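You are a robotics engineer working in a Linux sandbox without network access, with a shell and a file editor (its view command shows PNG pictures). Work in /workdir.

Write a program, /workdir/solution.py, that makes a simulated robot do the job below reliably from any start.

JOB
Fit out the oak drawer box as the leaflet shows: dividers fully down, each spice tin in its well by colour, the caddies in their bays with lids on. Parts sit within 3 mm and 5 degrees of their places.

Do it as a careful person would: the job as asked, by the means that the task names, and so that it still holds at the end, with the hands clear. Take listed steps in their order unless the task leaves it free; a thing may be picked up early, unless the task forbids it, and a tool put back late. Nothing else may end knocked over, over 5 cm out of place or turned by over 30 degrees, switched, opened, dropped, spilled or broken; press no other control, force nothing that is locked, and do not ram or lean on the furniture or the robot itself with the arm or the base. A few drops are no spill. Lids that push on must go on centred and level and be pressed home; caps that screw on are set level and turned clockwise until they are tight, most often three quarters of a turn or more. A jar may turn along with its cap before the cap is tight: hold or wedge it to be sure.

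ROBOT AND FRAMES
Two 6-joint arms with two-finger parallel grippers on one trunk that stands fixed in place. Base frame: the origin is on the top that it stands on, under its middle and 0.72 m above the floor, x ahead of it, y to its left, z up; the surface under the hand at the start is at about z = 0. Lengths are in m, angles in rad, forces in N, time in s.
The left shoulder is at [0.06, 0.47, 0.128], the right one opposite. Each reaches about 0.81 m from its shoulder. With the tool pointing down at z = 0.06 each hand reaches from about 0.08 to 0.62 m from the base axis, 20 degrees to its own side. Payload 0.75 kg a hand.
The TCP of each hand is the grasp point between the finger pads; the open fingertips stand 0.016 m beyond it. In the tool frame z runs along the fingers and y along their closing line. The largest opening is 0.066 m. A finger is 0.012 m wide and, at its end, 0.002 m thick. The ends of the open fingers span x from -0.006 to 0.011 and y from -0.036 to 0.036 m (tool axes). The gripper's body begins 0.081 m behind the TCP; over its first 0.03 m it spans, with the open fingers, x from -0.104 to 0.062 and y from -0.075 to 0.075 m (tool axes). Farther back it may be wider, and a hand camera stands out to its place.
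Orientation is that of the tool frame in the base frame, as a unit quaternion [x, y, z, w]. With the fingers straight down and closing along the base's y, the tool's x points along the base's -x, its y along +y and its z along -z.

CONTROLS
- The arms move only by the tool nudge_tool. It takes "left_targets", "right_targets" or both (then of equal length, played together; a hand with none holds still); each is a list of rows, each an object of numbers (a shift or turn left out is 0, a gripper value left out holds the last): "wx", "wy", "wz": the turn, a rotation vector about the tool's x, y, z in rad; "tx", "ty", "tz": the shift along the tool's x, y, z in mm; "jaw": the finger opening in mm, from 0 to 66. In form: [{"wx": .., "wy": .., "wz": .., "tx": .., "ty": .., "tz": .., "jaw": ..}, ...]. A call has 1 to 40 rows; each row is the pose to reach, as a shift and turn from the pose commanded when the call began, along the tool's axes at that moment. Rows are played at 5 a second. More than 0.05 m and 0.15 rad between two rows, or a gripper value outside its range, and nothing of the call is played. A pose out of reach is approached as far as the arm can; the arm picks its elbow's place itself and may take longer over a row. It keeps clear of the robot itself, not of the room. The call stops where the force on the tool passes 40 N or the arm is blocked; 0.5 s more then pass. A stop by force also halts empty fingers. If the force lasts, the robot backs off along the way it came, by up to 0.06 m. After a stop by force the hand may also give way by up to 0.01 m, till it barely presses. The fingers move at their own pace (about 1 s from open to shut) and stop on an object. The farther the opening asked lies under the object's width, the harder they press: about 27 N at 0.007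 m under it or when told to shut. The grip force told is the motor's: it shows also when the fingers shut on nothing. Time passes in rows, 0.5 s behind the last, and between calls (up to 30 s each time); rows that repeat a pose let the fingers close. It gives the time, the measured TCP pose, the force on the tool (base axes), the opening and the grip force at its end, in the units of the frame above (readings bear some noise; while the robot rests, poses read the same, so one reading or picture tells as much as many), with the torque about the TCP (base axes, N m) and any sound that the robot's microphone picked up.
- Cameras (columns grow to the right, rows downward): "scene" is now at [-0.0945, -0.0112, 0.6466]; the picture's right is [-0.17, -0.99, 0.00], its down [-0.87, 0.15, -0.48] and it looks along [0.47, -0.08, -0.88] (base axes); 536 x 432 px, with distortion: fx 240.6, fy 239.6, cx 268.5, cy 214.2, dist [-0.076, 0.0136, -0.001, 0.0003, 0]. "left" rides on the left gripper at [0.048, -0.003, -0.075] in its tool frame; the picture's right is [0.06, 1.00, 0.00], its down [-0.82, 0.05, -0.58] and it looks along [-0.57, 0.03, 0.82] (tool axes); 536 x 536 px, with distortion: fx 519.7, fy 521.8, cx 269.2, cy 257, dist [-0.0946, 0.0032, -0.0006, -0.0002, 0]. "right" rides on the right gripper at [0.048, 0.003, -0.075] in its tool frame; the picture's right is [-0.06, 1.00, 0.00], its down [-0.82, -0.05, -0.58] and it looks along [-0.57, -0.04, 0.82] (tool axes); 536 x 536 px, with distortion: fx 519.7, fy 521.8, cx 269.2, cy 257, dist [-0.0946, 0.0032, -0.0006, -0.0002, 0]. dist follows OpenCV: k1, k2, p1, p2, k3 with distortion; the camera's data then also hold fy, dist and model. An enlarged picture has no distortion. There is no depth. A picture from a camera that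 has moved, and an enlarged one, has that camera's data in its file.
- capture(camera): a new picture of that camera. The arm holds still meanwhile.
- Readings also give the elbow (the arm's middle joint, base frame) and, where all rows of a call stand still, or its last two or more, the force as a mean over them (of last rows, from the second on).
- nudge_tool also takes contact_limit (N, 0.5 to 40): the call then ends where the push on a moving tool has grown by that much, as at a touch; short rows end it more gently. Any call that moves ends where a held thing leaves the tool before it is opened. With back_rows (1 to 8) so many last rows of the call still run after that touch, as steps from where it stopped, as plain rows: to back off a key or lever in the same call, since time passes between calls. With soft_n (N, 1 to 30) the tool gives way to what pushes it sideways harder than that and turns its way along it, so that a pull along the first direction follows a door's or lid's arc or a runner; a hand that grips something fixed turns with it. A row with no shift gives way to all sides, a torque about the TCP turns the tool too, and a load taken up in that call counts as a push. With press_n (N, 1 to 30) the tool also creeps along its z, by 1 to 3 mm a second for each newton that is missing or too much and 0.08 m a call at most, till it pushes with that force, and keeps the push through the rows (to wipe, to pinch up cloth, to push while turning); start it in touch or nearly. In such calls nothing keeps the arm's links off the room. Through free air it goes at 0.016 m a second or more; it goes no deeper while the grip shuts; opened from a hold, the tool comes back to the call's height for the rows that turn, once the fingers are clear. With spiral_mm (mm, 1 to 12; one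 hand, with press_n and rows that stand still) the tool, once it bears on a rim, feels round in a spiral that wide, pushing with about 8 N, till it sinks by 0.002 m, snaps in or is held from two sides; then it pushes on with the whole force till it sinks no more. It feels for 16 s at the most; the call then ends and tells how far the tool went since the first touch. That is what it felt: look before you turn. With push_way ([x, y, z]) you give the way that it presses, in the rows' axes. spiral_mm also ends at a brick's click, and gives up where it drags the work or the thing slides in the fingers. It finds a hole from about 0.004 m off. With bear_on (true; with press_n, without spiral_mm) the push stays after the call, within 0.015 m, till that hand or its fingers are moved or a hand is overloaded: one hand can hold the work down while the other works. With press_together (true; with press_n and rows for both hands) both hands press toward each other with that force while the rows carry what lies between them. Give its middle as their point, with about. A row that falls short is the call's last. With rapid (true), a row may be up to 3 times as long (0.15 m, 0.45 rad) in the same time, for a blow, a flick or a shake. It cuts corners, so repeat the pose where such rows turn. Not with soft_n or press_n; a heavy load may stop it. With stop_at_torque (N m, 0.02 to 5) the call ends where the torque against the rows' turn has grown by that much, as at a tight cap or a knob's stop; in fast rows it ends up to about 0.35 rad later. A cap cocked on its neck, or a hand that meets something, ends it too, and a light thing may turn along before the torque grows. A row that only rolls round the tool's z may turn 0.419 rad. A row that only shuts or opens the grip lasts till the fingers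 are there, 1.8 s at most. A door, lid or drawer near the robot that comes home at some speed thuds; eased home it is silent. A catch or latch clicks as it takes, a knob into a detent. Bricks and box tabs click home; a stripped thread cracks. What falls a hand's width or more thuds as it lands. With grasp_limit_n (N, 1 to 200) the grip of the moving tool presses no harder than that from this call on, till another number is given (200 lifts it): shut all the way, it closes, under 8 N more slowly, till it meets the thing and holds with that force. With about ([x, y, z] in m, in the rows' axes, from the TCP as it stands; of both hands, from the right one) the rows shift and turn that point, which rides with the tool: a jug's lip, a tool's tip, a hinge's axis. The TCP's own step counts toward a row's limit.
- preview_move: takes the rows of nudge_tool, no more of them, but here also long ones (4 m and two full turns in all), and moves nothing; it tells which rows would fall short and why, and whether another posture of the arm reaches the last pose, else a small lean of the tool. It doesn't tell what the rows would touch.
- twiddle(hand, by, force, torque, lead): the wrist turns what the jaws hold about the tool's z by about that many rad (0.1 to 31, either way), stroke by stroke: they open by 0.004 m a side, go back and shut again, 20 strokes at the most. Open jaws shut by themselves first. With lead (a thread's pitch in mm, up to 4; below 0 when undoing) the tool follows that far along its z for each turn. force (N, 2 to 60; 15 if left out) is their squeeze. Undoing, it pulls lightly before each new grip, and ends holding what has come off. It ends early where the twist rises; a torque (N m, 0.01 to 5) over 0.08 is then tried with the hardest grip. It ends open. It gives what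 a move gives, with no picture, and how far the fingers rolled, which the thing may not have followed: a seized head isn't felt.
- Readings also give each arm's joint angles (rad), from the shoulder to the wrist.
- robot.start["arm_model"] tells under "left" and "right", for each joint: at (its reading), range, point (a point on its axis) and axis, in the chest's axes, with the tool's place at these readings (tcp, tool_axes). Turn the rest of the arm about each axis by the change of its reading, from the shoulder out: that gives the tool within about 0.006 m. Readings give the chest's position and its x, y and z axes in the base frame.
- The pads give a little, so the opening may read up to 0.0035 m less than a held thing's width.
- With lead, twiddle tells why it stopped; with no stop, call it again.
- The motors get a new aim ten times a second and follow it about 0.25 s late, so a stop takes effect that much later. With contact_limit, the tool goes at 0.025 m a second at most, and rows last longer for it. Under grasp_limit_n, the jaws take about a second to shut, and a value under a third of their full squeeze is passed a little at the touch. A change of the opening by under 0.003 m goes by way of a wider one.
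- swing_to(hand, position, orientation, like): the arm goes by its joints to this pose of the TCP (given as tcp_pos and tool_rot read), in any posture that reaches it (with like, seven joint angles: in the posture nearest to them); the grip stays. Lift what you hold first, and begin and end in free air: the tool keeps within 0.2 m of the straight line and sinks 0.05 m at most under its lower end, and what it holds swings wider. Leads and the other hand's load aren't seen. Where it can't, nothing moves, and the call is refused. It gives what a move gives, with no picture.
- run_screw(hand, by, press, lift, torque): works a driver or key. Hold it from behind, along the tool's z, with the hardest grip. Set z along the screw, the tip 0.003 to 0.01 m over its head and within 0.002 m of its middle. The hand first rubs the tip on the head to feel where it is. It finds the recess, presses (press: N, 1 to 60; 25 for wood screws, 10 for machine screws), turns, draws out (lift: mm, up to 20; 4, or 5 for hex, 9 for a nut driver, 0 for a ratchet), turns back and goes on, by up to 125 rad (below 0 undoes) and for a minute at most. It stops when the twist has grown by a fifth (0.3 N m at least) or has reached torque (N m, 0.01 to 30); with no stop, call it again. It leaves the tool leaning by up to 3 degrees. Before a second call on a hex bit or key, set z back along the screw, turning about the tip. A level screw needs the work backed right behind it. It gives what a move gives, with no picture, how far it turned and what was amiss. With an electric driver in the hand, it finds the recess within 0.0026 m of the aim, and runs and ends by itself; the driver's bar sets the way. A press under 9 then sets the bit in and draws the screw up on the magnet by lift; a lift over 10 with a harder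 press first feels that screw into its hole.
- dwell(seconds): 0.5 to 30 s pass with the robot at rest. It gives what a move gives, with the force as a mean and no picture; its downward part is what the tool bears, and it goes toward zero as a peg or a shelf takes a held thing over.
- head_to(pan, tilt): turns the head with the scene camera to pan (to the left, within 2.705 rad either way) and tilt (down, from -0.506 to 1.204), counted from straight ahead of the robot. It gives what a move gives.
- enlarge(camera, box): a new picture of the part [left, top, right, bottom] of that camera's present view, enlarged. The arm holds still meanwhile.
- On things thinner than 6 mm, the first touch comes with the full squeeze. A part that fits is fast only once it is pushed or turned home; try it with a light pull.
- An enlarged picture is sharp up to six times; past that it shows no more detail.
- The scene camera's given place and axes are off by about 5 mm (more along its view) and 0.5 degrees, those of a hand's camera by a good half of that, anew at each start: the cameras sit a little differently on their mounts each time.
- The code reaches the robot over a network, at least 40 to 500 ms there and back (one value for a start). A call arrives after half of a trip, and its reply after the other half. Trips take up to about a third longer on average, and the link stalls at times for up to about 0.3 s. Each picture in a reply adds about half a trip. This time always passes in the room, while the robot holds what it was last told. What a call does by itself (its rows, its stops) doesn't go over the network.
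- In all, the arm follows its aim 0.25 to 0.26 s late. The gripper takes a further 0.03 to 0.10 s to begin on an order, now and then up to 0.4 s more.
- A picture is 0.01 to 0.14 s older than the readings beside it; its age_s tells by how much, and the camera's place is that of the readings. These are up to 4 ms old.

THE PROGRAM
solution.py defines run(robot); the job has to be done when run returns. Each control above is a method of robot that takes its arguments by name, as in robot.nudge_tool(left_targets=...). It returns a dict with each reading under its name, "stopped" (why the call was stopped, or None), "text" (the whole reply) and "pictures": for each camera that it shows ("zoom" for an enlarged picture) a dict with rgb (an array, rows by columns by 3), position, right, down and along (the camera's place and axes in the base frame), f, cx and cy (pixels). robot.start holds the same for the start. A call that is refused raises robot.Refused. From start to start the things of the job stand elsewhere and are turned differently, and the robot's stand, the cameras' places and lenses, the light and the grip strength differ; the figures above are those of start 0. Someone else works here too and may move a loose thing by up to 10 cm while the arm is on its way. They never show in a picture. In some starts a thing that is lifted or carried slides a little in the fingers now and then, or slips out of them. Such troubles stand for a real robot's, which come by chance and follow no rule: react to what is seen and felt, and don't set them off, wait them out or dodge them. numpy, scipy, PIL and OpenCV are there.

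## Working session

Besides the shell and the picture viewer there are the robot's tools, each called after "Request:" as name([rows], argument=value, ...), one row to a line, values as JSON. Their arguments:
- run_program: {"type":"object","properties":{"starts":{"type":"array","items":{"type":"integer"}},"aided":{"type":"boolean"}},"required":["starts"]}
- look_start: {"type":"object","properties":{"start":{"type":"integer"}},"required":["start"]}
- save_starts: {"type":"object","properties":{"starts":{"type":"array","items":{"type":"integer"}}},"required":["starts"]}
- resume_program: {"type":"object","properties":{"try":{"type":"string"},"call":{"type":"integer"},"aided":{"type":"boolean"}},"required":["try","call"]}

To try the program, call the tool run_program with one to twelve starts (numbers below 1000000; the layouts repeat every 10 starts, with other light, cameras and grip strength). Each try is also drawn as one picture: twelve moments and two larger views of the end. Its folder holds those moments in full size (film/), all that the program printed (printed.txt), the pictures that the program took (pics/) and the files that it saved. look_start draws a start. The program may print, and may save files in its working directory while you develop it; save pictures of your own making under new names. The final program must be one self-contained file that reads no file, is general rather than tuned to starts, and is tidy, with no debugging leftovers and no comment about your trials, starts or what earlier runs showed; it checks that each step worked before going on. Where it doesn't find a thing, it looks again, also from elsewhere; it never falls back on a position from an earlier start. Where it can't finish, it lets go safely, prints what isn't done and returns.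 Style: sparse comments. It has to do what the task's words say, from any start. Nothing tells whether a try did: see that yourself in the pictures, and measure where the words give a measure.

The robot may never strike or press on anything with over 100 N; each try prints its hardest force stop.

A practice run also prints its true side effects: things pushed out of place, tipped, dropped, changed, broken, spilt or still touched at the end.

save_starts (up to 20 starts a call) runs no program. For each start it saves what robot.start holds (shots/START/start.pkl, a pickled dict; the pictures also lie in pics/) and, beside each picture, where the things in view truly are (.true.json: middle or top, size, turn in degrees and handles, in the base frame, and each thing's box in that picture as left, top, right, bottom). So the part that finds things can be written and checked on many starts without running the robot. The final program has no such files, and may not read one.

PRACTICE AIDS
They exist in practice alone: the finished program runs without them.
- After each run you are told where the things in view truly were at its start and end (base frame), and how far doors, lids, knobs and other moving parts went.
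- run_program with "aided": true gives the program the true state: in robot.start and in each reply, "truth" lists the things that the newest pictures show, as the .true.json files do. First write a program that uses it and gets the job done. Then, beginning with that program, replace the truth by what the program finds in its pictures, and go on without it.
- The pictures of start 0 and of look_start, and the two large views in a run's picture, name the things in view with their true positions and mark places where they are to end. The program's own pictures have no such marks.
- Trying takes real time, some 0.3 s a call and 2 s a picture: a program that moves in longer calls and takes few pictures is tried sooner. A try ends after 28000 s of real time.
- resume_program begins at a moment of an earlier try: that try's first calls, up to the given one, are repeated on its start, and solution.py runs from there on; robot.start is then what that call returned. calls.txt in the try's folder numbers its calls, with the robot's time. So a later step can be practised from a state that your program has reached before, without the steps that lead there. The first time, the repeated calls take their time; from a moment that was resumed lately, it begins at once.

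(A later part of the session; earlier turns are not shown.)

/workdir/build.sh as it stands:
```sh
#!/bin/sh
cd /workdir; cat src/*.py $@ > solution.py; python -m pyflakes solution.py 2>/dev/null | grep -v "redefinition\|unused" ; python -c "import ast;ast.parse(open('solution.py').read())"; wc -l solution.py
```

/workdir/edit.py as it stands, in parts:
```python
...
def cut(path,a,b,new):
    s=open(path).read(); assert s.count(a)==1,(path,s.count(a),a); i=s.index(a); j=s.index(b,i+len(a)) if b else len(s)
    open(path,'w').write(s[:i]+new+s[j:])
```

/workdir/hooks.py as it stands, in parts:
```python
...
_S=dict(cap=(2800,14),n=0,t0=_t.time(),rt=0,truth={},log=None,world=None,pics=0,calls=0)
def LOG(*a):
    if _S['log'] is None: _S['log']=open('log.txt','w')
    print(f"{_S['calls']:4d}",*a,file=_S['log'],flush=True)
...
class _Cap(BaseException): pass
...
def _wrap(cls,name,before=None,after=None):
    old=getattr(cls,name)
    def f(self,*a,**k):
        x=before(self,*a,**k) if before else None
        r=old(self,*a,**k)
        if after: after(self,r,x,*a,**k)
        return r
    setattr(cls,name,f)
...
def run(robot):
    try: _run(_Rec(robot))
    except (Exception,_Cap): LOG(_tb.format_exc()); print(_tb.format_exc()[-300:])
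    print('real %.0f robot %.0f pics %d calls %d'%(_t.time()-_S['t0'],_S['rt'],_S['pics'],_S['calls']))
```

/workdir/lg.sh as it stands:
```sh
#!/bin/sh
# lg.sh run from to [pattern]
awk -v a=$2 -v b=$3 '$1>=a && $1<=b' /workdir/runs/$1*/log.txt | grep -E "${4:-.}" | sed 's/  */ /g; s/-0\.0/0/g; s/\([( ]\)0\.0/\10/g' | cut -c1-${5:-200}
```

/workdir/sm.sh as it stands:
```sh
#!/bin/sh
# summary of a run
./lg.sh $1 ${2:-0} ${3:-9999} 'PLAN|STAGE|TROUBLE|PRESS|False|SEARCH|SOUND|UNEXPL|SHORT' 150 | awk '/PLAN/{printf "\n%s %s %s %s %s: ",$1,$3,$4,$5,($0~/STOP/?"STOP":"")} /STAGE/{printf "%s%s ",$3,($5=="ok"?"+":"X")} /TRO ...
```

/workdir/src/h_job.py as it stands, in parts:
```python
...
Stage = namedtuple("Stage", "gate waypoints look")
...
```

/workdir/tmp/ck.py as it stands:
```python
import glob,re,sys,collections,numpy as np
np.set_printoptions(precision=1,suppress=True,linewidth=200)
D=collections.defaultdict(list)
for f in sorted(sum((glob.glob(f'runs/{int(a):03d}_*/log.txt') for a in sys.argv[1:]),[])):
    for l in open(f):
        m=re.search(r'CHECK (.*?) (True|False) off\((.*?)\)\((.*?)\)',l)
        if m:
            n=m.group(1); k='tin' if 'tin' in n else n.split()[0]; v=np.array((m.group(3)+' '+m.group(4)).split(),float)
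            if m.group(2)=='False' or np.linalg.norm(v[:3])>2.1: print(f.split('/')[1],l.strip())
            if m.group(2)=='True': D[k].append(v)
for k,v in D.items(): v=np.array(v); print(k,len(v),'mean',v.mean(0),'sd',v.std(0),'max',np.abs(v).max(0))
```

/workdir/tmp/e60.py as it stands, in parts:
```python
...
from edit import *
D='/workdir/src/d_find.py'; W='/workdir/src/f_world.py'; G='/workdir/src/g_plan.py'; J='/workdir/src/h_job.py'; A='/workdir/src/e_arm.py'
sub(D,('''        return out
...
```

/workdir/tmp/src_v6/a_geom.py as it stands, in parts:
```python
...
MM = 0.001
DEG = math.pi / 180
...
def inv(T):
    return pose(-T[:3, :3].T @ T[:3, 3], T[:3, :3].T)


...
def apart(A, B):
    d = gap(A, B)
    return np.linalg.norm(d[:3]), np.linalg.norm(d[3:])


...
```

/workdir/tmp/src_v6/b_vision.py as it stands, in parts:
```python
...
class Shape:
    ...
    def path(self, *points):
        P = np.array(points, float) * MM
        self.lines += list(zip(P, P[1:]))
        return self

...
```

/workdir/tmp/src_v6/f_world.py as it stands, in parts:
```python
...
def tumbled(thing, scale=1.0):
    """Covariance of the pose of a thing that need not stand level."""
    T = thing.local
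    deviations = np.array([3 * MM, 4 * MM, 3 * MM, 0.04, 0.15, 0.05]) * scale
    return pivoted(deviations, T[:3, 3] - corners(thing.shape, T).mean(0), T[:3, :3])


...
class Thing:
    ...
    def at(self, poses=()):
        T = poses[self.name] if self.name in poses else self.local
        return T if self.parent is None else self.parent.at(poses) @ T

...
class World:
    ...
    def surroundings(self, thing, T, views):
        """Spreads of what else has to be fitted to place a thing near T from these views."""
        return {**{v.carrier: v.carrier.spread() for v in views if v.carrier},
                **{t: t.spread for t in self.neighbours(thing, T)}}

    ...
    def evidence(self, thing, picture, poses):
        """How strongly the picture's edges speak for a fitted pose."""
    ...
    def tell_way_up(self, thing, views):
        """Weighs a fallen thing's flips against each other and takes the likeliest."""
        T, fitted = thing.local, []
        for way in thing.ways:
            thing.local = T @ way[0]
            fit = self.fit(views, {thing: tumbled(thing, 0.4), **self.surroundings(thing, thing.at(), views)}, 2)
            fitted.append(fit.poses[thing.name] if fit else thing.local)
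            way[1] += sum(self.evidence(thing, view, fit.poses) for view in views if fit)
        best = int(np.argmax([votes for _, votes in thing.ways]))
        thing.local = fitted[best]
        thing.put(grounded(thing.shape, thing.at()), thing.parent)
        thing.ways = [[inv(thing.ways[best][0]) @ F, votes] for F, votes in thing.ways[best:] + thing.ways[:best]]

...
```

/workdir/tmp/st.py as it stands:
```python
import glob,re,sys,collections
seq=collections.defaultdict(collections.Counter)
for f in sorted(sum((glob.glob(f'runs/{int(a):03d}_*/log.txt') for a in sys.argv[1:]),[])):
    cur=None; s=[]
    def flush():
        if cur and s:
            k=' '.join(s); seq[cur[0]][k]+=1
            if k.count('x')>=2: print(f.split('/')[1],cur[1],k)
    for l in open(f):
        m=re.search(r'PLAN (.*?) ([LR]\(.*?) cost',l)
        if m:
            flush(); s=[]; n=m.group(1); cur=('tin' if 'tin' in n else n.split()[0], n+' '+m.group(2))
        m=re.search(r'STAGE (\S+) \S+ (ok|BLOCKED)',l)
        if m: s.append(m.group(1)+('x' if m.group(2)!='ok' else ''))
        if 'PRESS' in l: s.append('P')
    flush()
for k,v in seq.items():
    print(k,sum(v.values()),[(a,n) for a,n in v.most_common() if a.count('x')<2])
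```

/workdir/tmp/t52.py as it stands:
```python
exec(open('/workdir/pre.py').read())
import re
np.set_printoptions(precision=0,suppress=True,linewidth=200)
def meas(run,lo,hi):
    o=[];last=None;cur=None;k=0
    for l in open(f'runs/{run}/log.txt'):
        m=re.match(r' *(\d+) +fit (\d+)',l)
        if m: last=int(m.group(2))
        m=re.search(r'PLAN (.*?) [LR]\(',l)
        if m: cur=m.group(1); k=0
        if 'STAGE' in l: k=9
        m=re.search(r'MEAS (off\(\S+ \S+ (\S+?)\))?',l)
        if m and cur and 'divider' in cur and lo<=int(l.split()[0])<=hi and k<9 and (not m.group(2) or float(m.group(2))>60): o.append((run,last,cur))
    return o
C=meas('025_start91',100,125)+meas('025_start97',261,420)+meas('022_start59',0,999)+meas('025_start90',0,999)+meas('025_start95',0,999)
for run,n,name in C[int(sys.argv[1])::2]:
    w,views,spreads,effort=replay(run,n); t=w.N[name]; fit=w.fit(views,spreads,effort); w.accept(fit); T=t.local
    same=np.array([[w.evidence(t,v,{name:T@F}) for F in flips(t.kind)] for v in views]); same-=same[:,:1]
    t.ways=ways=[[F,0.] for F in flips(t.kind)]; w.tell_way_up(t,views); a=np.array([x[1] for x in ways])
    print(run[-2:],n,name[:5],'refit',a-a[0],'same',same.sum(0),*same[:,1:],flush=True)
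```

```bash
cd /workdir && export OMP_NUM_THREADS=1; cat > tmp/e4.py <<'EOF'
import sys; sys.path.insert(0,'/workdir')
from edit import *
W='/workdir/src/f_world.py'
cut(W,'''        T, fitted = thing.local, []''','''        best = int(np.argmax([votes''','''        T, outlines, fitted = thing.local, [], []
        for F, _ in thing.ways:
            thing.local = T @ F
            fit = self.fit(views, {thing: tumbled(thing, 0.4), **self.surroundings(thing, thing.at(), views)}, 2)
            outlines.append((fit.poses, fit.poses[thing.name] @ inv(F)) if fit else ({}, T))
        for way in thing.ways:
            votes = [sum(self.evidence(thing, view, {**poses, thing.name: B @ way[0]}) for view in views)
                     for poses, B in outlines]
            way[1] = 0.8 * way[1] + max(votes)
            fitted.append(outlines[int(np.argmax(votes))][1] @ way[0])
''')
EOF
python tmp/e4.py; ./p2.sh tmp/t52.py | cut -c1-45; cat >> hooks.py <<'EOF'
def _twu(w,r,x,thing,views): LOG('  WAYS',thing.name,[round(v) for _,v in thing.ways],'turned %.0f'%(apart(x,thing.local)[1]/DEG))
_wrap(World,'tell_way_up',lambda w,t,v:t.local,_twu)
_wrap(Job,'wedged',None,lambda j,r,x,t:r and LOG('  STAGE W 0,0 BLOCKED'))
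EOF
cat > until.py <<'EOF'
_wrap(Job,'complete',lambda j,t:(_ for _ in ()).throw(_Cap('enough')) if t.name=='black tin' else None)
EOF
sed -i "s/print(_tb.format_exc()\[-300:\])/print(_tb.format_exc()[-30:])/" hooks.py; ./build.sh hooks.py until.py
```

```text
59 21 dark  refit [  0. -25. -45. -24.] same 
59 31 cross refit [  0. -18. -26. -13.] same 
59 20 dark  refit [  0. -54. -68. -43.] same 
59 26 twin  refit [  0. -82. -78. -14.] same 
59 36 cross refit [  0. -18. -39. -25.] same 
90 22 dark  refit [  0. -32. -11. -26.] same 
90 64 twin  refit [   0. -125. -129.  -16.] s
90 101 cross refit [  0. -34. -25. -27.] same
90 143 cross refit [  0. -50. -43. -43.] same
90 23 dark  refit [  0. -65. -80. -57.] same 
90 65 twin  refit [   0. -120. -120.  -19.] s
90 142 cross refit [  0. -63. -61. -43.] same
91 71 dark  refit [  0. -36.   5. -25.] same 
91 72 dark  refit [ 0. 27. 72. 36.] same [ 0.
95 48 twin  refit [   0. -128. -129.   -7.] s
95 94 cross refit [  0. -55. -68. -60.] same 
95 131 cross refit [ 0. -6. -7. -5.] same [ 0
95 22 dark  refit [  0. -35. -27. -43.] same 
95 49 twin  refit [  0. -96. -95. -16.] same 
95 95 cross refit [  0. -27. -22.  -9.] same 
97 154 cross refit [ 0. -6. 12. 55.] same [  
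97 172 cross refit [ 0.  6. -9. 27.] same [  
97 174 cross refit [ 0.  2. -5. 34.] same [  
97 163 cross refit [ 0.  2. 14. 57.] same [ 0
97 173 cross refit [  0.  -3. -24.  10.] same
2547 solution.py
```

Request:
run_program(starts=[102,104,105,114,115,117,118,124,128,127], aided=true)

```text
start 102: the program ran to its end; ended at 363 s after 226 calls; force stops 0; side effects: none; picture: runs/027_start102/film.png
truly, at the start (base frame, m): oak drawer box middle [0.306, -0.014, 0.039], turned -87.0 degrees; dark grooved divider middle [0.355, 0.195, 0.026], turned -90.0 degrees; twin slot divider middle [0.355, 0.235, 0.026], turned 0.0 degrees; cross divider middle [0.355, 0.315, 0.026], turned -90.0 degrees; cross divider middle [0.355, 0.275, 0.026], turned -90.0 degrees; dark spice rack middle [0.323, -0.23, 0.011], turned -86.0 degrees; red paprika tin middle [0.457, -0.334, 0.03], turned -89.0 degrees; yellow turmeric tin middle [0.201, -0.401, 0.03], turned -61.0 degrees; green oregano tin middle [0.323, -0.321, 0.03], turned 0.0 degrees; white salt tin middle [0.313, -0.425, 0.03], turned -40.0 degrees; black pepper tin middle [0.141, -0.246, 0.03], turned 84.0 degrees; oak caddy middle [0.361, 0.409, 0.027], turned -59.0 degrees; caddy lid middle [0.424, -0.44, 0.013], turned -94.0 degrees; oak caddy middle [0.573, 0.256, 0.027], turned 166.0 degrees; caddy lid middle [0.35, -0.563, 0.013], turned -54.0 degrees; oak caddy middle [0.468, 0.433, 0.027], turned -167.0 degrees
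truly, at the end (base frame, m): oak drawer box middle [0.306, -0.014, 0.039], turned -87.0 degrees; dark grooved divider middle [0.285, -0.082, 0.03], turned -87.0 degrees; twin slot divider middle [0.302, 0.02, 0.03], turned -87.0 degrees; cross divider middle [0.28, -0.016, 0.03], turned -87.0 degrees; cross divider middle [0.277, 0.05, 0.03], turned -87.0 degrees; dark spice rack middle [0.286, -0.114, 0.021], turned -87.0 degrees; red paprika tin middle [0.457, -0.334, 0.03], turned -89.0 degrees; yellow turmeric tin middle [0.201, -0.401, 0.03], turned -61.0 degrees; green oregano tin middle [0.323, -0.321, 0.03], turned 0.0 degrees; white salt tin middle [0.313, -0.425, 0.03], turned -40.0 degrees; black pepper tin middle [0.141, -0.246, 0.03], turned 84.0 degrees; oak caddy middle [0.361, 0.409, 0.027], turned -59.0 degrees; caddy lid middle [0.424, -0.44, 0.013], turned -94.0 degrees; oak caddy middle [0.573, 0.256, 0.027], turned 166.0 degrees; caddy lid middle [0.35, -0.563, 0.013], turned -54.0 degrees; oak caddy middle [0.468, 0.433, 0.027], turned -167.0 degrees
None)
<run_path>._Cap: enough

real 337 robot 362 pics 101 calls 226

start 104: the program ran to its end; ended at 492 s after 253 calls; force stops 0; side effects: none; picture: runs/027_start104/film.png
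truly, at the start (base frame, m): oak drawer box middle [0.314, -0.133, 0.039], turned -1.0 degrees; dark grooved divider middle [0.355, 0.095, 0.026], turned -90.0 degrees; twin slot divider middle [0.355, 0.135, 0.026], turned 0.0 degrees; cross divider middle [0.355, 0.215, 0.026], turned -90.0 degrees; cross divider middle [0.355, 0.175, 0.026], turned -90.0 degrees; dark spice rack middle [0.355, -0.335, 0.011], turned -90.0 degrees; red paprika tin middle [0.394, -0.416, 0.03], turned -173.0 degrees; yellow turmeric tin middle [0.117, -0.355, 0.03], turned -90.0 degrees; green oregano tin middle [0.228, -0.444, 0.03], turned 81.0 degrees; white salt tin middle [0.302, -0.556, 0.03], turned 68.0 degrees; black pepper tin middle [0.187, -0.376, 0.03], turned -43.0 degrees; oak caddy middle [0.56, 0.291, 0.027], turned -136.0 degrees; caddy lid middle [0.448, -0.486, 0.013], turned -86.0 degrees; oak caddy middle [0.406, 0.321, 0.027], turned 55.0 degrees; caddy lid middle [0.438, -0.621, 0.013], turned -91.0 degrees; oak caddy middle [0.203, 0.381, 0.027], turned 146.0 degrees
truly, at the end (base frame, m): oak drawer box middle [0.314, -0.133, 0.039], turned -1.0 degrees; dark grooved divider middle [0.38, -0.159, 0.03], turned -1.0 degrees; twin slot divider middle [0.28, -0.134, 0.03], turned -1.0 degrees; cross divider middle [0.314, -0.159, 0.03], turned -1.0 degrees; cross divider middle [0.247, -0.157, 0.03], turned -1.0 degrees; dark spice rack middle [0.414, -0.159, 0.021], turned 179.0 degrees; red paprika tin middle [0.394, -0.416, 0.03], turned -173.0 degrees; yellow turmeric tin middle [0.117, -0.355, 0.03], turned -90.0 degrees; green oregano tin middle [0.228, -0.444, 0.03], turned 81.0 degrees; white salt tin middle [0.302, -0.556, 0.03], turned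 68.0 degrees; black pepper tin middle [0.187, -0.376, 0.03], turned -43.0 degrees; oak caddy middle [0.56, 0.291, 0.027], turned -136.0 degrees; caddy lid middle [0.448, -0.486, 0.013], turned -86.0 degrees; oak caddy middle [0.406, 0.321, 0.027], turned 55.0 degrees; caddy lid middle [0.438, -0.621, 0.013], turned -91.0 degrees; oak caddy middle [0.203, 0.381, 0.027], turned 146.0 degrees
None)
<run_path>._Cap: enough

real 416 robot 491 pics 104 calls 253

start 105: the program ran to its end; ended at 500 s after 259 calls; force stops 0; side effects: none; picture: runs/027_start105/film.png
truly, at the start (base frame, m): oak drawer box middle [0.302, -0.105, 0.039], turned -170.0 degrees; dark grooved divider middle [0.355, 0.095, 0.026], turned -90.0 degrees; twin slot divider middle [0.355, 0.135, 0.026], turned 0.0 degrees; cross divider middle [0.355, 0.215, 0.026], turned -90.0 degrees; cross divider middle [0.355, 0.175, 0.026], turned -90.0 degrees; dark spice rack middle [0.35, -0.344, 0.011], turned -93.0 degrees; red paprika tin middle [0.468, -0.417, 0.03], turned -93.0 degrees; yellow turmeric tin middle [0.266, -0.548, 0.03], turned 158.0 degrees; green oregano tin middle [0.374, -0.424, 0.03], turned -86.0 degrees; white salt tin middle [0.301, -0.459, 0.03], turned 88.0 degrees; black pepper tin middle [0.102, -0.349, 0.03], turned 144.0 degrees; oak caddy middle [0.53, 0.43, 0.027], turned 40.0 degrees; caddy lid middle [0.424, -0.513, 0.013], turned -82.0 degrees; oak caddy middle [0.491, 0.308, 0.027], turned -68.0 degrees; caddy lid middle [0.458, -0.629, 0.013], turned 165.0 degrees; oak caddy middle [0.219, 0.342, 0.027], turned 70.0 degrees
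truly, at the end (base frame, m): oak drawer box middle [0.302, -0.105, 0.039], turned -170.0 degrees; dark grooved divider middle [0.232, -0.091, 0.03], turned -170.0 degrees; twin slot divider middle [0.335, -0.097, 0.03], turned -170.0 degrees; cross divider middle [0.364, -0.069, 0.03], turned -170.0 degrees; cross divider middle [0.297, -0.08, 0.03], turned -170.0 degrees; dark spice rack middle [0.2, -0.098, 0.021], turned -170.0 degrees; red paprika tin middle [0.468, -0.417, 0.03], turned -93.0 degrees; yellow turmeric tin middle [0.266, -0.548, 0.03], turned 158.0 degrees; green oregano tin middle [0.374, -0.424, 0.03], turned -86.0 degrees; white salt tin middle [0.301, -0.459, 0.03], turned 88.0 degrees; black pepper tin middle [0.102, -0.349, 0.03], turned 144.0 degrees; oak caddy middle [0.53, 0.43, 0.027], turned 40.0 degrees; caddy lid middle [0.424, -0.513, 0.013], turned -82.0 degrees; oak caddy middle [0.491, 0.308, 0.027], turned -68.0 degrees; caddy lid middle [0.458, -0.629, 0.013], turned 165.0 degrees; oak caddy middle [0.219, 0.342, 0.027], turned 70.0 degrees
cross divider 2: stopped in row 9 (left hand): the held thing left the tool
None)
<run_path>._Cap: enough

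real 477 robot 499 pics 123 calls 259

start 114: the program ran to its end; ended at 436 s after 249 calls; force stops 0; side effects: none; picture: runs/027_start114/film.png
truly, at the start (base frame, m): oak drawer box middle [0.314, -0.133, 0.039], turned -1.0 degrees; dark grooved divider middle [0.355, 0.095, 0.026], turned -90.0 degrees; twin slot divider middle [0.355, 0.135, 0.026], turned 0.0 degrees; cross divider middle [0.355, 0.215, 0.026], turned -90.0 degrees; cross divider middle [0.355, 0.175, 0.026], turned -90.0 degrees; dark spice rack middle [0.355, -0.335, 0.011], turned -90.0 degrees; red paprika tin middle [0.394, -0.416, 0.03], turned -173.0 degrees; yellow turmeric tin middle [0.117, -0.355, 0.03], turned -90.0 degrees; green oregano tin middle [0.228, -0.444, 0.03], turned 81.0 degrees; white salt tin middle [0.302, -0.556, 0.03], turned 68.0 degrees; black pepper tin middle [0.187, -0.376, 0.03], turned -43.0 degrees; oak caddy middle [0.56, 0.291, 0.027], turned -136.0 degrees; caddy lid middle [0.448, -0.486, 0.013], turned -86.0 degrees; oak caddy middle [0.406, 0.321, 0.027], turned 55.0 degrees; caddy lid middle [0.438, -0.621, 0.013], turned -91.0 degrees; oak caddy middle [0.203, 0.381, 0.027], turned 146.0 degrees
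truly, at the end (base frame, m): oak drawer box middle [0.314, -0.133, 0.039], turned -1.0 degrees; dark grooved divider middle [0.38, -0.159, 0.03], turned -1.0 degrees; twin slot divider middle [0.28, -0.134, 0.03], turned -1.0 degrees; cross divider middle [0.313, -0.158, 0.03], turned -1.0 degrees; cross divider middle [0.247, -0.157, 0.03], turned -1.0 degrees; dark spice rack middle [0.414, -0.161, 0.021], turned 179.0 degrees; red paprika tin middle [0.394, -0.416, 0.03], turned -173.0 degrees; yellow turmeric tin middle [0.117, -0.355, 0.03], turned -90.0 degrees; green oregano tin middle [0.228, -0.444, 0.03], turned 81.0 degrees; white salt tin middle [0.302, -0.556, 0.03], turned 68.0 degrees; black pepper tin middle [0.187, -0.376, 0.03], turned -43.0 degrees; oak caddy middle [0.56, 0.291, 0.027], turned -136.0 degrees; caddy lid middle [0.448, -0.486, 0.013], turned -86.0 degrees; oak caddy middle [0.406, 0.321, 0.027], turned 55.0 degrees; caddy lid middle [0.438, -0.621, 0.013], turned -91.0 degrees; oak caddy middle [0.203, 0.381, 0.027], turned 146.0 degrees
None)
<run_path>._Cap: enough

real 393 robot 436 pics 104 calls 249

start 115: the program ran to its end; ended at 451 s after 236 calls; force stops 0; side effects: none; picture: runs/027_start115/film.png
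truly, at the start (base frame, m): oak drawer box middle [0.302, -0.105, 0.039], turned -170.0 degrees; dark grooved divider middle [0.355, 0.095, 0.026], turned -90.0 degrees; twin slot divider middle [0.355, 0.135, 0.026], turned 0.0 degrees; cross divider middle [0.355, 0.215, 0.026], turned -90.0 degrees; cross divider middle [0.355, 0.175, 0.026], turned -90.0 degrees; dark spice rack middle [0.35, -0.344, 0.011], turned -93.0 degrees; red paprika tin middle [0.468, -0.417, 0.03], turned -93.0 degrees; yellow turmeric tin middle [0.266, -0.548, 0.03], turned 158.0 degrees; green oregano tin middle [0.374, -0.424, 0.03], turned -86.0 degrees; white salt tin middle [0.301, -0.459, 0.03], turned 88.0 degrees; black pepper tin middle [0.102, -0.349, 0.03], turned 144.0 degrees; oak caddy middle [0.53, 0.43, 0.027], turned 40.0 degrees; caddy lid middle [0.424, -0.513, 0.013], turned -82.0 degrees; oak caddy middle [0.491, 0.308, 0.027], turned -68.0 degrees; caddy lid middle [0.458, -0.629, 0.013], turned 165.0 degrees; oak caddy middle [0.219, 0.342, 0.027], turned 70.0 degrees
truly, at the end (base frame, m): oak drawer box middle [0.302, -0.105, 0.039], turned -170.0 degrees; dark grooved divider middle [0.232, -0.091, 0.03], turned -170.0 degrees; twin slot divider middle [0.335, -0.097, 0.03], turned -170.0 degrees; cross divider middle [0.364, -0.069, 0.03], turned -170.0 degrees; cross divider middle [0.298, -0.08, 0.03], turned -170.0 degrees; dark spice rack middle [0.2, -0.098, 0.021], turned -170.0 degrees; red paprika tin middle [0.468, -0.417, 0.03], turned -93.0 degrees; yellow turmeric tin middle [0.266, -0.548, 0.03], turned 158.0 degrees; green oregano tin middle [0.374, -0.424, 0.03], turned -86.0 degrees; white salt tin middle [0.301, -0.459, 0.03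], turned 88.0 degrees; black pepper tin middle [0.102, -0.349, 0.03], turned 144.0 degrees; oak caddy middle [0.53, 0.43, 0.027], turned 40.0 degrees; caddy lid middle [0.424, -0.513, 0.013], turned -82.0 degrees; oak caddy middle [0.491, 0.308, 0.027], turned -68.0 degrees; caddy lid middle [0.458, -0.629, 0.013], turned 165.0 degrees; oak caddy middle [0.219, 0.342, 0.027], turned 70.0 degrees
None)
<run_path>._Cap: enough

real 396 robot 450 pics 101 calls 236

start 117: the program ran to its end; ended at 403 s after 244 calls; force stops 0; side effects: none; picture: runs/027_start117/film.png
truly, at the start (base frame, m): oak drawer box middle [0.337, -0.098, 0.039], turned -92.0 degrees; dark grooved divider middle [0.355, 0.095, 0.026], turned -90.0 degrees; twin slot divider middle [0.355, 0.135, 0.026], turned 0.0 degrees; cross divider middle [0.355, 0.215, 0.026], turned -90.0 degrees; cross divider middle [0.355, 0.175, 0.026], turned -90.0 degrees; dark spice rack middle [0.299, -0.311, 0.012], turned -88.0 degrees; red paprika tin middle [0.46, -0.352, 0.03], turned -119.0 degrees; yellow turmeric tin middle [0.217, -0.517, 0.03], turned -23.0 degrees; green oregano tin middle [0.386, -0.387, 0.03], turned -72.0 degrees; white salt tin middle [0.358, -0.478, 0.03], turned -145.0 degrees; black pepper tin middle [0.289, -0.492, 0.03], turned 109.0 degrees; oak caddy middle [0.288, 0.284, 0.027], turned -103.0 degrees; caddy lid middle [0.467, -0.48, 0.013], turned -74.0 degrees; oak caddy middle [0.541, 0.353, 0.027], turned 19.0 degrees; caddy lid middle [0.316, -0.63, 0.013], turned -168.0 degrees; oak caddy middle [0.309, 0.445, 0.027], turned 31.0 degrees
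truly, at the end (base frame, m): oak drawer box middle [0.337, -0.098, 0.039], turned -92.0 degrees; dark grooved divider middle [0.309, -0.164, 0.03], turned -92.0 degrees; twin slot divider middle [0.337, -0.064, 0.03], turned -92.0 degrees; cross divider middle [0.312, -0.098, 0.03], turned -92.0 degrees; cross divider middle [0.315, -0.031, 0.03], turned -92.0 degrees; dark spice rack middle [0.308, -0.196, 0.021], turned -92.0 degrees; red paprika tin middle [0.46, -0.352, 0.03], turned -119.0 degrees; yellow turmeric tin middle [0.217, -0.517, 0.03], turned -23.0 degrees; green oregano tin middle [0.386, -0.387, 0.03], turned -72.0 degrees; white salt tin middle [0.358, -0.478, 0.03], turned -145.0 degrees; black pepper tin middle [0.289, -0.492, 0.03], turned 109.0 degrees; oak caddy middle [0.288, 0.284, 0.027], turned -103.0 degrees; caddy lid middle [0.467, -0.48, 0.013], turned -74.0 degrees; oak caddy middle [0.541, 0.353, 0.027], turned 19.0 degrees; caddy lid middle [0.316, -0.63, 0.013], turned -168.0 degrees; oak caddy middle [0.309, 0.445, 0.027], turned 31.0 degrees
None)
<run_path>._Cap: enough

real 408 robot 403 pics 107 calls 244

start 118: the program ran to its end; ended at 401 s after 235 calls; force stops 0; side effects: none; picture: runs/027_start118/film.png
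truly, at the start (base frame, m): oak drawer box middle [0.349, -0.123, 0.039], turned 174.0 degrees; dark grooved divider middle [0.355, 0.095, 0.026], turned -90.0 degrees; twin slot divider middle [0.355, 0.135, 0.026], turned 0.0 degrees; cross divider middle [0.355, 0.215, 0.026], turned -90.0 degrees; cross divider middle [0.355, 0.175, 0.026], turned -90.0 degrees; dark spice rack middle [0.347, -0.35, 0.011], turned -89.0 degrees; red paprika tin middle [0.443, -0.423, 0.03], turned -104.0 degrees; yellow turmeric tin middle [0.162, -0.36, 0.03], turned -43.0 degrees; green oregano tin middle [0.368, -0.456, 0.03], turned -85.0 degrees; white salt tin middle [0.326, -0.566, 0.03], turned 139.0 degrees; black pepper tin middle [0.249, -0.481, 0.03], turned 9.0 degrees; oak caddy middle [0.085, 0.297, 0.027], turned 6.0 degrees; caddy lid middle [0.423, -0.549, 0.013], turned 158.0 degrees; oak caddy middle [0.598, 0.25, 0.027], turned 44.0 degrees; caddy lid middle [0.452, -0.672, 0.013], turned 155.0 degrees; oak caddy middle [0.455, 0.314, 0.027], turned 5.0 degrees
truly, at the end (base frame, m): oak drawer box middle [0.349, -0.123, 0.039], turned 174.0 degrees; dark grooved divider middle [0.285, -0.091, 0.03], turned 174.0 degrees; twin slot divider middle [0.383, -0.124, 0.03], turned 174.0 degrees; cross divider middle [0.418, -0.104, 0.03], turned 174.0 degrees; cross divider middle [0.352, -0.097, 0.03], turned 174.0 degrees; dark spice rack middle [0.253, -0.088, 0.021], turned 174.0 degrees; red paprika tin middle [0.443, -0.423, 0.03], turned -104.0 degrees; yellow turmeric tin middle [0.162, -0.36, 0.03], turned -43.0 degrees; green oregano tin middle [0.368, -0.456, 0.03], turned -85.0 degrees; white salt tin middle [0.326, -0.566, 0.03], turned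 139.0 degrees; black pepper tin middle [0.249, -0.481, 0.03], turned 9.0 degrees; oak caddy middle [0.085, 0.297, 0.027], turned 6.0 degrees; caddy lid middle [0.423, -0.549, 0.013], turned 158.0 degrees; oak caddy middle [0.598, 0.25, 0.027], turned 44.0 degrees; caddy lid middle [0.452, -0.672, 0.013], turned 155.0 degrees; oak caddy middle [0.455, 0.314, 0.027], turned 5.0 degrees
None)
<run_path>._Cap: enough

real 379 robot 400 pics 101 calls 235

start 124: the program ran to its end; ended at 457 s after 247 calls; force stops 0; side effects: none; picture: runs/027_start124/film.png
truly, at the start (base frame, m): oak drawer box middle [0.314, -0.133, 0.039], turned -1.0 degrees; dark grooved divider middle [0.355, 0.095, 0.026], turned -90.0 degrees; twin slot divider middle [0.355, 0.135, 0.026], turned 0.0 degrees; cross divider middle [0.355, 0.215, 0.026], turned -90.0 degrees; cross divider middle [0.355, 0.175, 0.026], turned -90.0 degrees; dark spice rack middle [0.355, -0.335, 0.011], turned -90.0 degrees; red paprika tin middle [0.394, -0.416, 0.03], turned -173.0 degrees; yellow turmeric tin middle [0.117, -0.355, 0.03], turned -90.0 degrees; green oregano tin middle [0.228, -0.444, 0.03], turned 81.0 degrees; white salt tin middle [0.302, -0.556, 0.03], turned 68.0 degrees; black pepper tin middle [0.187, -0.376, 0.03], turned -43.0 degrees; oak caddy middle [0.56, 0.291, 0.027], turned -136.0 degrees; caddy lid middle [0.448, -0.486, 0.013], turned -86.0 degrees; oak caddy middle [0.406, 0.321, 0.027], turned 55.0 degrees; caddy lid middle [0.438, -0.621, 0.013], turned -91.0 degrees; oak caddy middle [0.203, 0.381, 0.027], turned 146.0 degrees
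truly, at the end (base frame, m): oak drawer box middle [0.314, -0.133, 0.039], turned -1.0 degrees; dark grooved divider middle [0.38, -0.159, 0.03], turned -1.0 degrees; twin slot divider middle [0.28, -0.134, 0.03], turned -1.0 degrees; cross divider middle [0.313, -0.158, 0.03], turned -1.0 degrees; cross divider middle [0.247, -0.156, 0.03], turned -1.0 degrees; dark spice rack middle [0.414, -0.16, 0.021], turned 179.0 degrees; red paprika tin middle [0.394, -0.416, 0.03], turned -173.0 degrees; yellow turmeric tin middle [0.117, -0.355, 0.03], turned -90.0 degrees; green oregano tin middle [0.228, -0.444, 0.03], turned 81.0 degrees; white salt tin middle [0.302, -0.556, 0.03], turned 68.0 degrees; black pepper tin middle [0.187, -0.376, 0.03], turned -43.0 degrees; oak caddy middle [0.56, 0.291, 0.027], turned -136.0 degrees; caddy lid middle [0.448, -0.486, 0.013], turned -86.0 degrees; oak caddy middle [0.406, 0.321, 0.027], turned 55.0 degrees; caddy lid middle [0.438, -0.621, 0.013], turned -91.0 degrees; oak caddy middle [0.203, 0.381, 0.027], turned 146.0 degrees
None)
<run_path>._Cap: enough

real 427 robot 456 pics 104 calls 247

start 128: the program ran to its end; ended at 463 s after 248 calls; force stops 0; side effects: none; picture: runs/027_start128/film.png
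truly, at the start (base frame, m): oak drawer box middle [0.35, -0.123, 0.039], turned 174.0 degrees; dark grooved divider middle [0.355, 0.095, 0.026], turned -90.0 degrees; twin slot divider middle [0.355, 0.135, 0.026], turned 0.0 degrees; cross divider middle [0.355, 0.215, 0.026], turned -90.0 degrees; cross divider middle [0.355, 0.175, 0.026], turned -90.0 degrees; dark spice rack middle [0.347, -0.35, 0.011], turned -88.0 degrees; red paprika tin middle [0.443, -0.422, 0.03], turned -104.0 degrees; yellow turmeric tin middle [0.162, -0.36, 0.03], turned -43.0 degrees; green oregano tin middle [0.368, -0.456, 0.03], turned -85.0 degrees; white salt tin middle [0.327, -0.565, 0.03], turned 139.0 degrees; black pepper tin middle [0.249, -0.481, 0.03], turned 9.0 degrees; oak caddy middle [0.085, 0.297, 0.027], turned 6.0 degrees; caddy lid middle [0.424, -0.549, 0.013], turned 158.0 degrees; oak caddy middle [0.597, 0.25, 0.027], turned 44.0 degrees; caddy lid middle [0.452, -0.672, 0.013], turned 155.0 degrees; oak caddy middle [0.455, 0.315, 0.027], turned 5.0 degrees
truly, at the end (base frame, m): oak drawer box middle [0.349, -0.123, 0.039], turned 174.0 degrees; dark grooved divider middle [0.285, -0.091, 0.03], turned 174.0 degrees; twin slot divider middle [0.383, -0.124, 0.03], turned 174.0 degrees; cross divider middle [0.418, -0.104, 0.03], turned 174.0 degrees; cross divider middle [0.351, -0.098, 0.03], turned 174.0 degrees; dark spice rack middle [0.253, -0.088, 0.021], turned 174.0 degrees; red paprika tin middle [0.443, -0.422, 0.03], turned -104.0 degrees; yellow turmeric tin middle [0.162, -0.36, 0.03], turned -43.0 degrees; green oregano tin middle [0.368, -0.456, 0.03], turned -85.0 degrees; white salt tin middle [0.327, -0.565, 0.03], turned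 139.0 degrees; black pepper tin middle [0.249, -0.481, 0.03], turned 9.0 degrees; oak caddy middle [0.085, 0.297, 0.027], turned 6.0 degrees; caddy lid middle [0.424, -0.549, 0.013], turned 158.0 degrees; oak caddy middle [0.597, 0.25, 0.027], turned 44.0 degrees; caddy lid middle [0.452, -0.672, 0.013], turned 155.0 degrees; oak caddy middle [0.455, 0.315, 0.027], turned 5.0 degrees
None)
<run_path>._Cap: enough

real 409 robot 461 pics 107 calls 248

start 127: the program ran to its end; ended at 398 s after 238 calls; force stops 0; side effects: none; picture: runs/027_start127/film.png
truly, at the start (base frame, m): oak drawer box middle [0.337, -0.098, 0.039], turned -92.0 degrees; dark grooved divider middle [0.355, 0.095, 0.026], turned -90.0 degrees; twin slot divider middle [0.355, 0.135, 0.026], turned 0.0 degrees; cross divider middle [0.355, 0.215, 0.026], turned -90.0 degrees; cross divider middle [0.355, 0.175, 0.026], turned -90.0 degrees; dark spice rack middle [0.299, -0.311, 0.012], turned -88.0 degrees; red paprika tin middle [0.46, -0.352, 0.03], turned -119.0 degrees; yellow turmeric tin middle [0.217, -0.517, 0.03], turned -23.0 degrees; green oregano tin middle [0.386, -0.387, 0.03], turned -72.0 degrees; white salt tin middle [0.358, -0.478, 0.03], turned -145.0 degrees; black pepper tin middle [0.289, -0.492, 0.03], turned 109.0 degrees; oak caddy middle [0.288, 0.284, 0.027], turned -103.0 degrees; caddy lid middle [0.467, -0.48, 0.013], turned -74.0 degrees; oak caddy middle [0.541, 0.353, 0.027], turned 19.0 degrees; caddy lid middle [0.316, -0.63, 0.013], turned -168.0 degrees; oak caddy middle [0.309, 0.445, 0.027], turned 31.0 degrees
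truly, at the end (base frame, m): oak drawer box middle [0.337, -0.098, 0.039], turned -92.0 degrees; dark grooved divider middle [0.31, -0.163, 0.03], turned -92.0 degrees; twin slot divider middle [0.337, -0.064, 0.03], turned -92.0 degrees; cross divider middle [0.312, -0.098, 0.03], turned -92.0 degrees; cross divider middle [0.315, -0.031, 0.03], turned -92.0 degrees; dark spice rack middle [0.308, -0.197, 0.021], turned -92.0 degrees; red paprika tin middle [0.46, -0.352, 0.03], turned -119.0 degrees; yellow turmeric tin middle [0.217, -0.517, 0.03], turned -23.0 degrees; green oregano tin middle [0.386, -0.387, 0.03], turned -72.0 degrees; white salt tin middle [0.358, -0.478, 0.03], turned -145.0 degrees; black pepper tin middle [0.289, -0.492, 0.03], turned 109.0 degrees; oak caddy middle [0.288, 0.284, 0.027], turned -103.0 degrees; caddy lid middle [0.467, -0.48, 0.013], turned -74.0 degrees; oak caddy middle [0.541, 0.353, 0.027], turned 19.0 degrees; caddy lid middle [0.316, -0.63, 0.013], turned -168.0 degrees; oak caddy middle [0.309, 0.445, 0.027], turned 31.0 degrees
None)
<run_path>._Cap: enough

real 384 robot 398 pics 104 calls 238
```

```bash
cd /workdir; python tmp/st.py 27; python tmp/ck.py 27; for d in runs/027_*; do echo $d; ./sm.sh $(basename $d); done
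```

```text
027_start117 twin divider L(0,-12,15|-20)   54 40x 40x 40 0
dark 10 [('54 0', 10)]
twin 10 [('54 40 0', 9)]
cross 20 [('54 19.5 0', 17), ('54x 54 19.5 0', 3)]
rack 10 [('54 40 0', 10)]
dark 10 mean [0.1 0.5 0.  0.  0.  0. ] sd [0.4 0.4 0.  0.  0.  0.1] max [0.6 1.2 0.  0.  0.  0.2]
twin 10 mean [-0.1  0.1  0.   0.   0.   0.1] sd [0.6 0.5 0.  0.  0.  0.2] max [0.8 0.9 0.  0.  0.  0.3]
cross 20 mean [-0.   0.1  0.   0.   0.  -0. ] sd [0.4 0.4 0.  0.  0.  0.1] max [0.8 1.1 0.  0.  0.  0.2]
rack 10 mean [ 0.   0.3  0.   0.   0.  -0. ] sd [0.6 0.3 0.  0.  0.  0.1] max [1.4 1.1 0.  0.  0.  0.3]
runs/027_start102
151 cross divider 2 : 54X 54+ 19.5+ 0+ 
runs/027_start104
runs/027_start105
165 cross divider 2 : [173 stopped in row 9 (left hand)] search:q0.48 search:q0.48 search:q0.48 search:q0.48 search:q0.48 search:q0.28 search:q0.40 search:q0.40 search:q0.40 search:q0.39 search:q0.40 search:q0.35 search:q0.39 search:q0.39 search:q0.39 search:q
runs/027_start114
runs/027_start115
runs/027_start117
95 twin divider L(0,-12,15|-20) : 54+ 40X 40X 40+ 0+ 
212 rack R(0,0,6|-0) cost : 54+ 40+ search:q0.41 0+ 
runs/027_start118
runs/027_start124
runs/027_start127
167 cross divider 2 : 54X 54+ 19.5+ 0+ 
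runs/027_start128
172 cross divider 2 : 54X 54+ 19.5+ 0+ 
```

```bash
cd /workdir && cp -r src tmp/src_v7 && cat > wedge.py <<'EOF'
_stages=stages
def stages(thing):
    r=_stages(thing)
    if thing.name=='cross divider 1' and not _S.get('wedge'):
        _S['wedge']=1; k=1 if thing.grasp.T[1,3]>-5*MM else -1
        r[1]=Stage(19.5,[(0,0,30,-4.5*k),(0,0,20,-4.5*k)],True)
    return r
def CHOOSE(w,rng): return [w.dividers[0],w.dividers[rng.integers(1,4)]]+[w.rack]*int(rng.random()<.5)
EOF
./build.sh hooks.py inject.py wedge.py
```

```text
2580 solution.py
```

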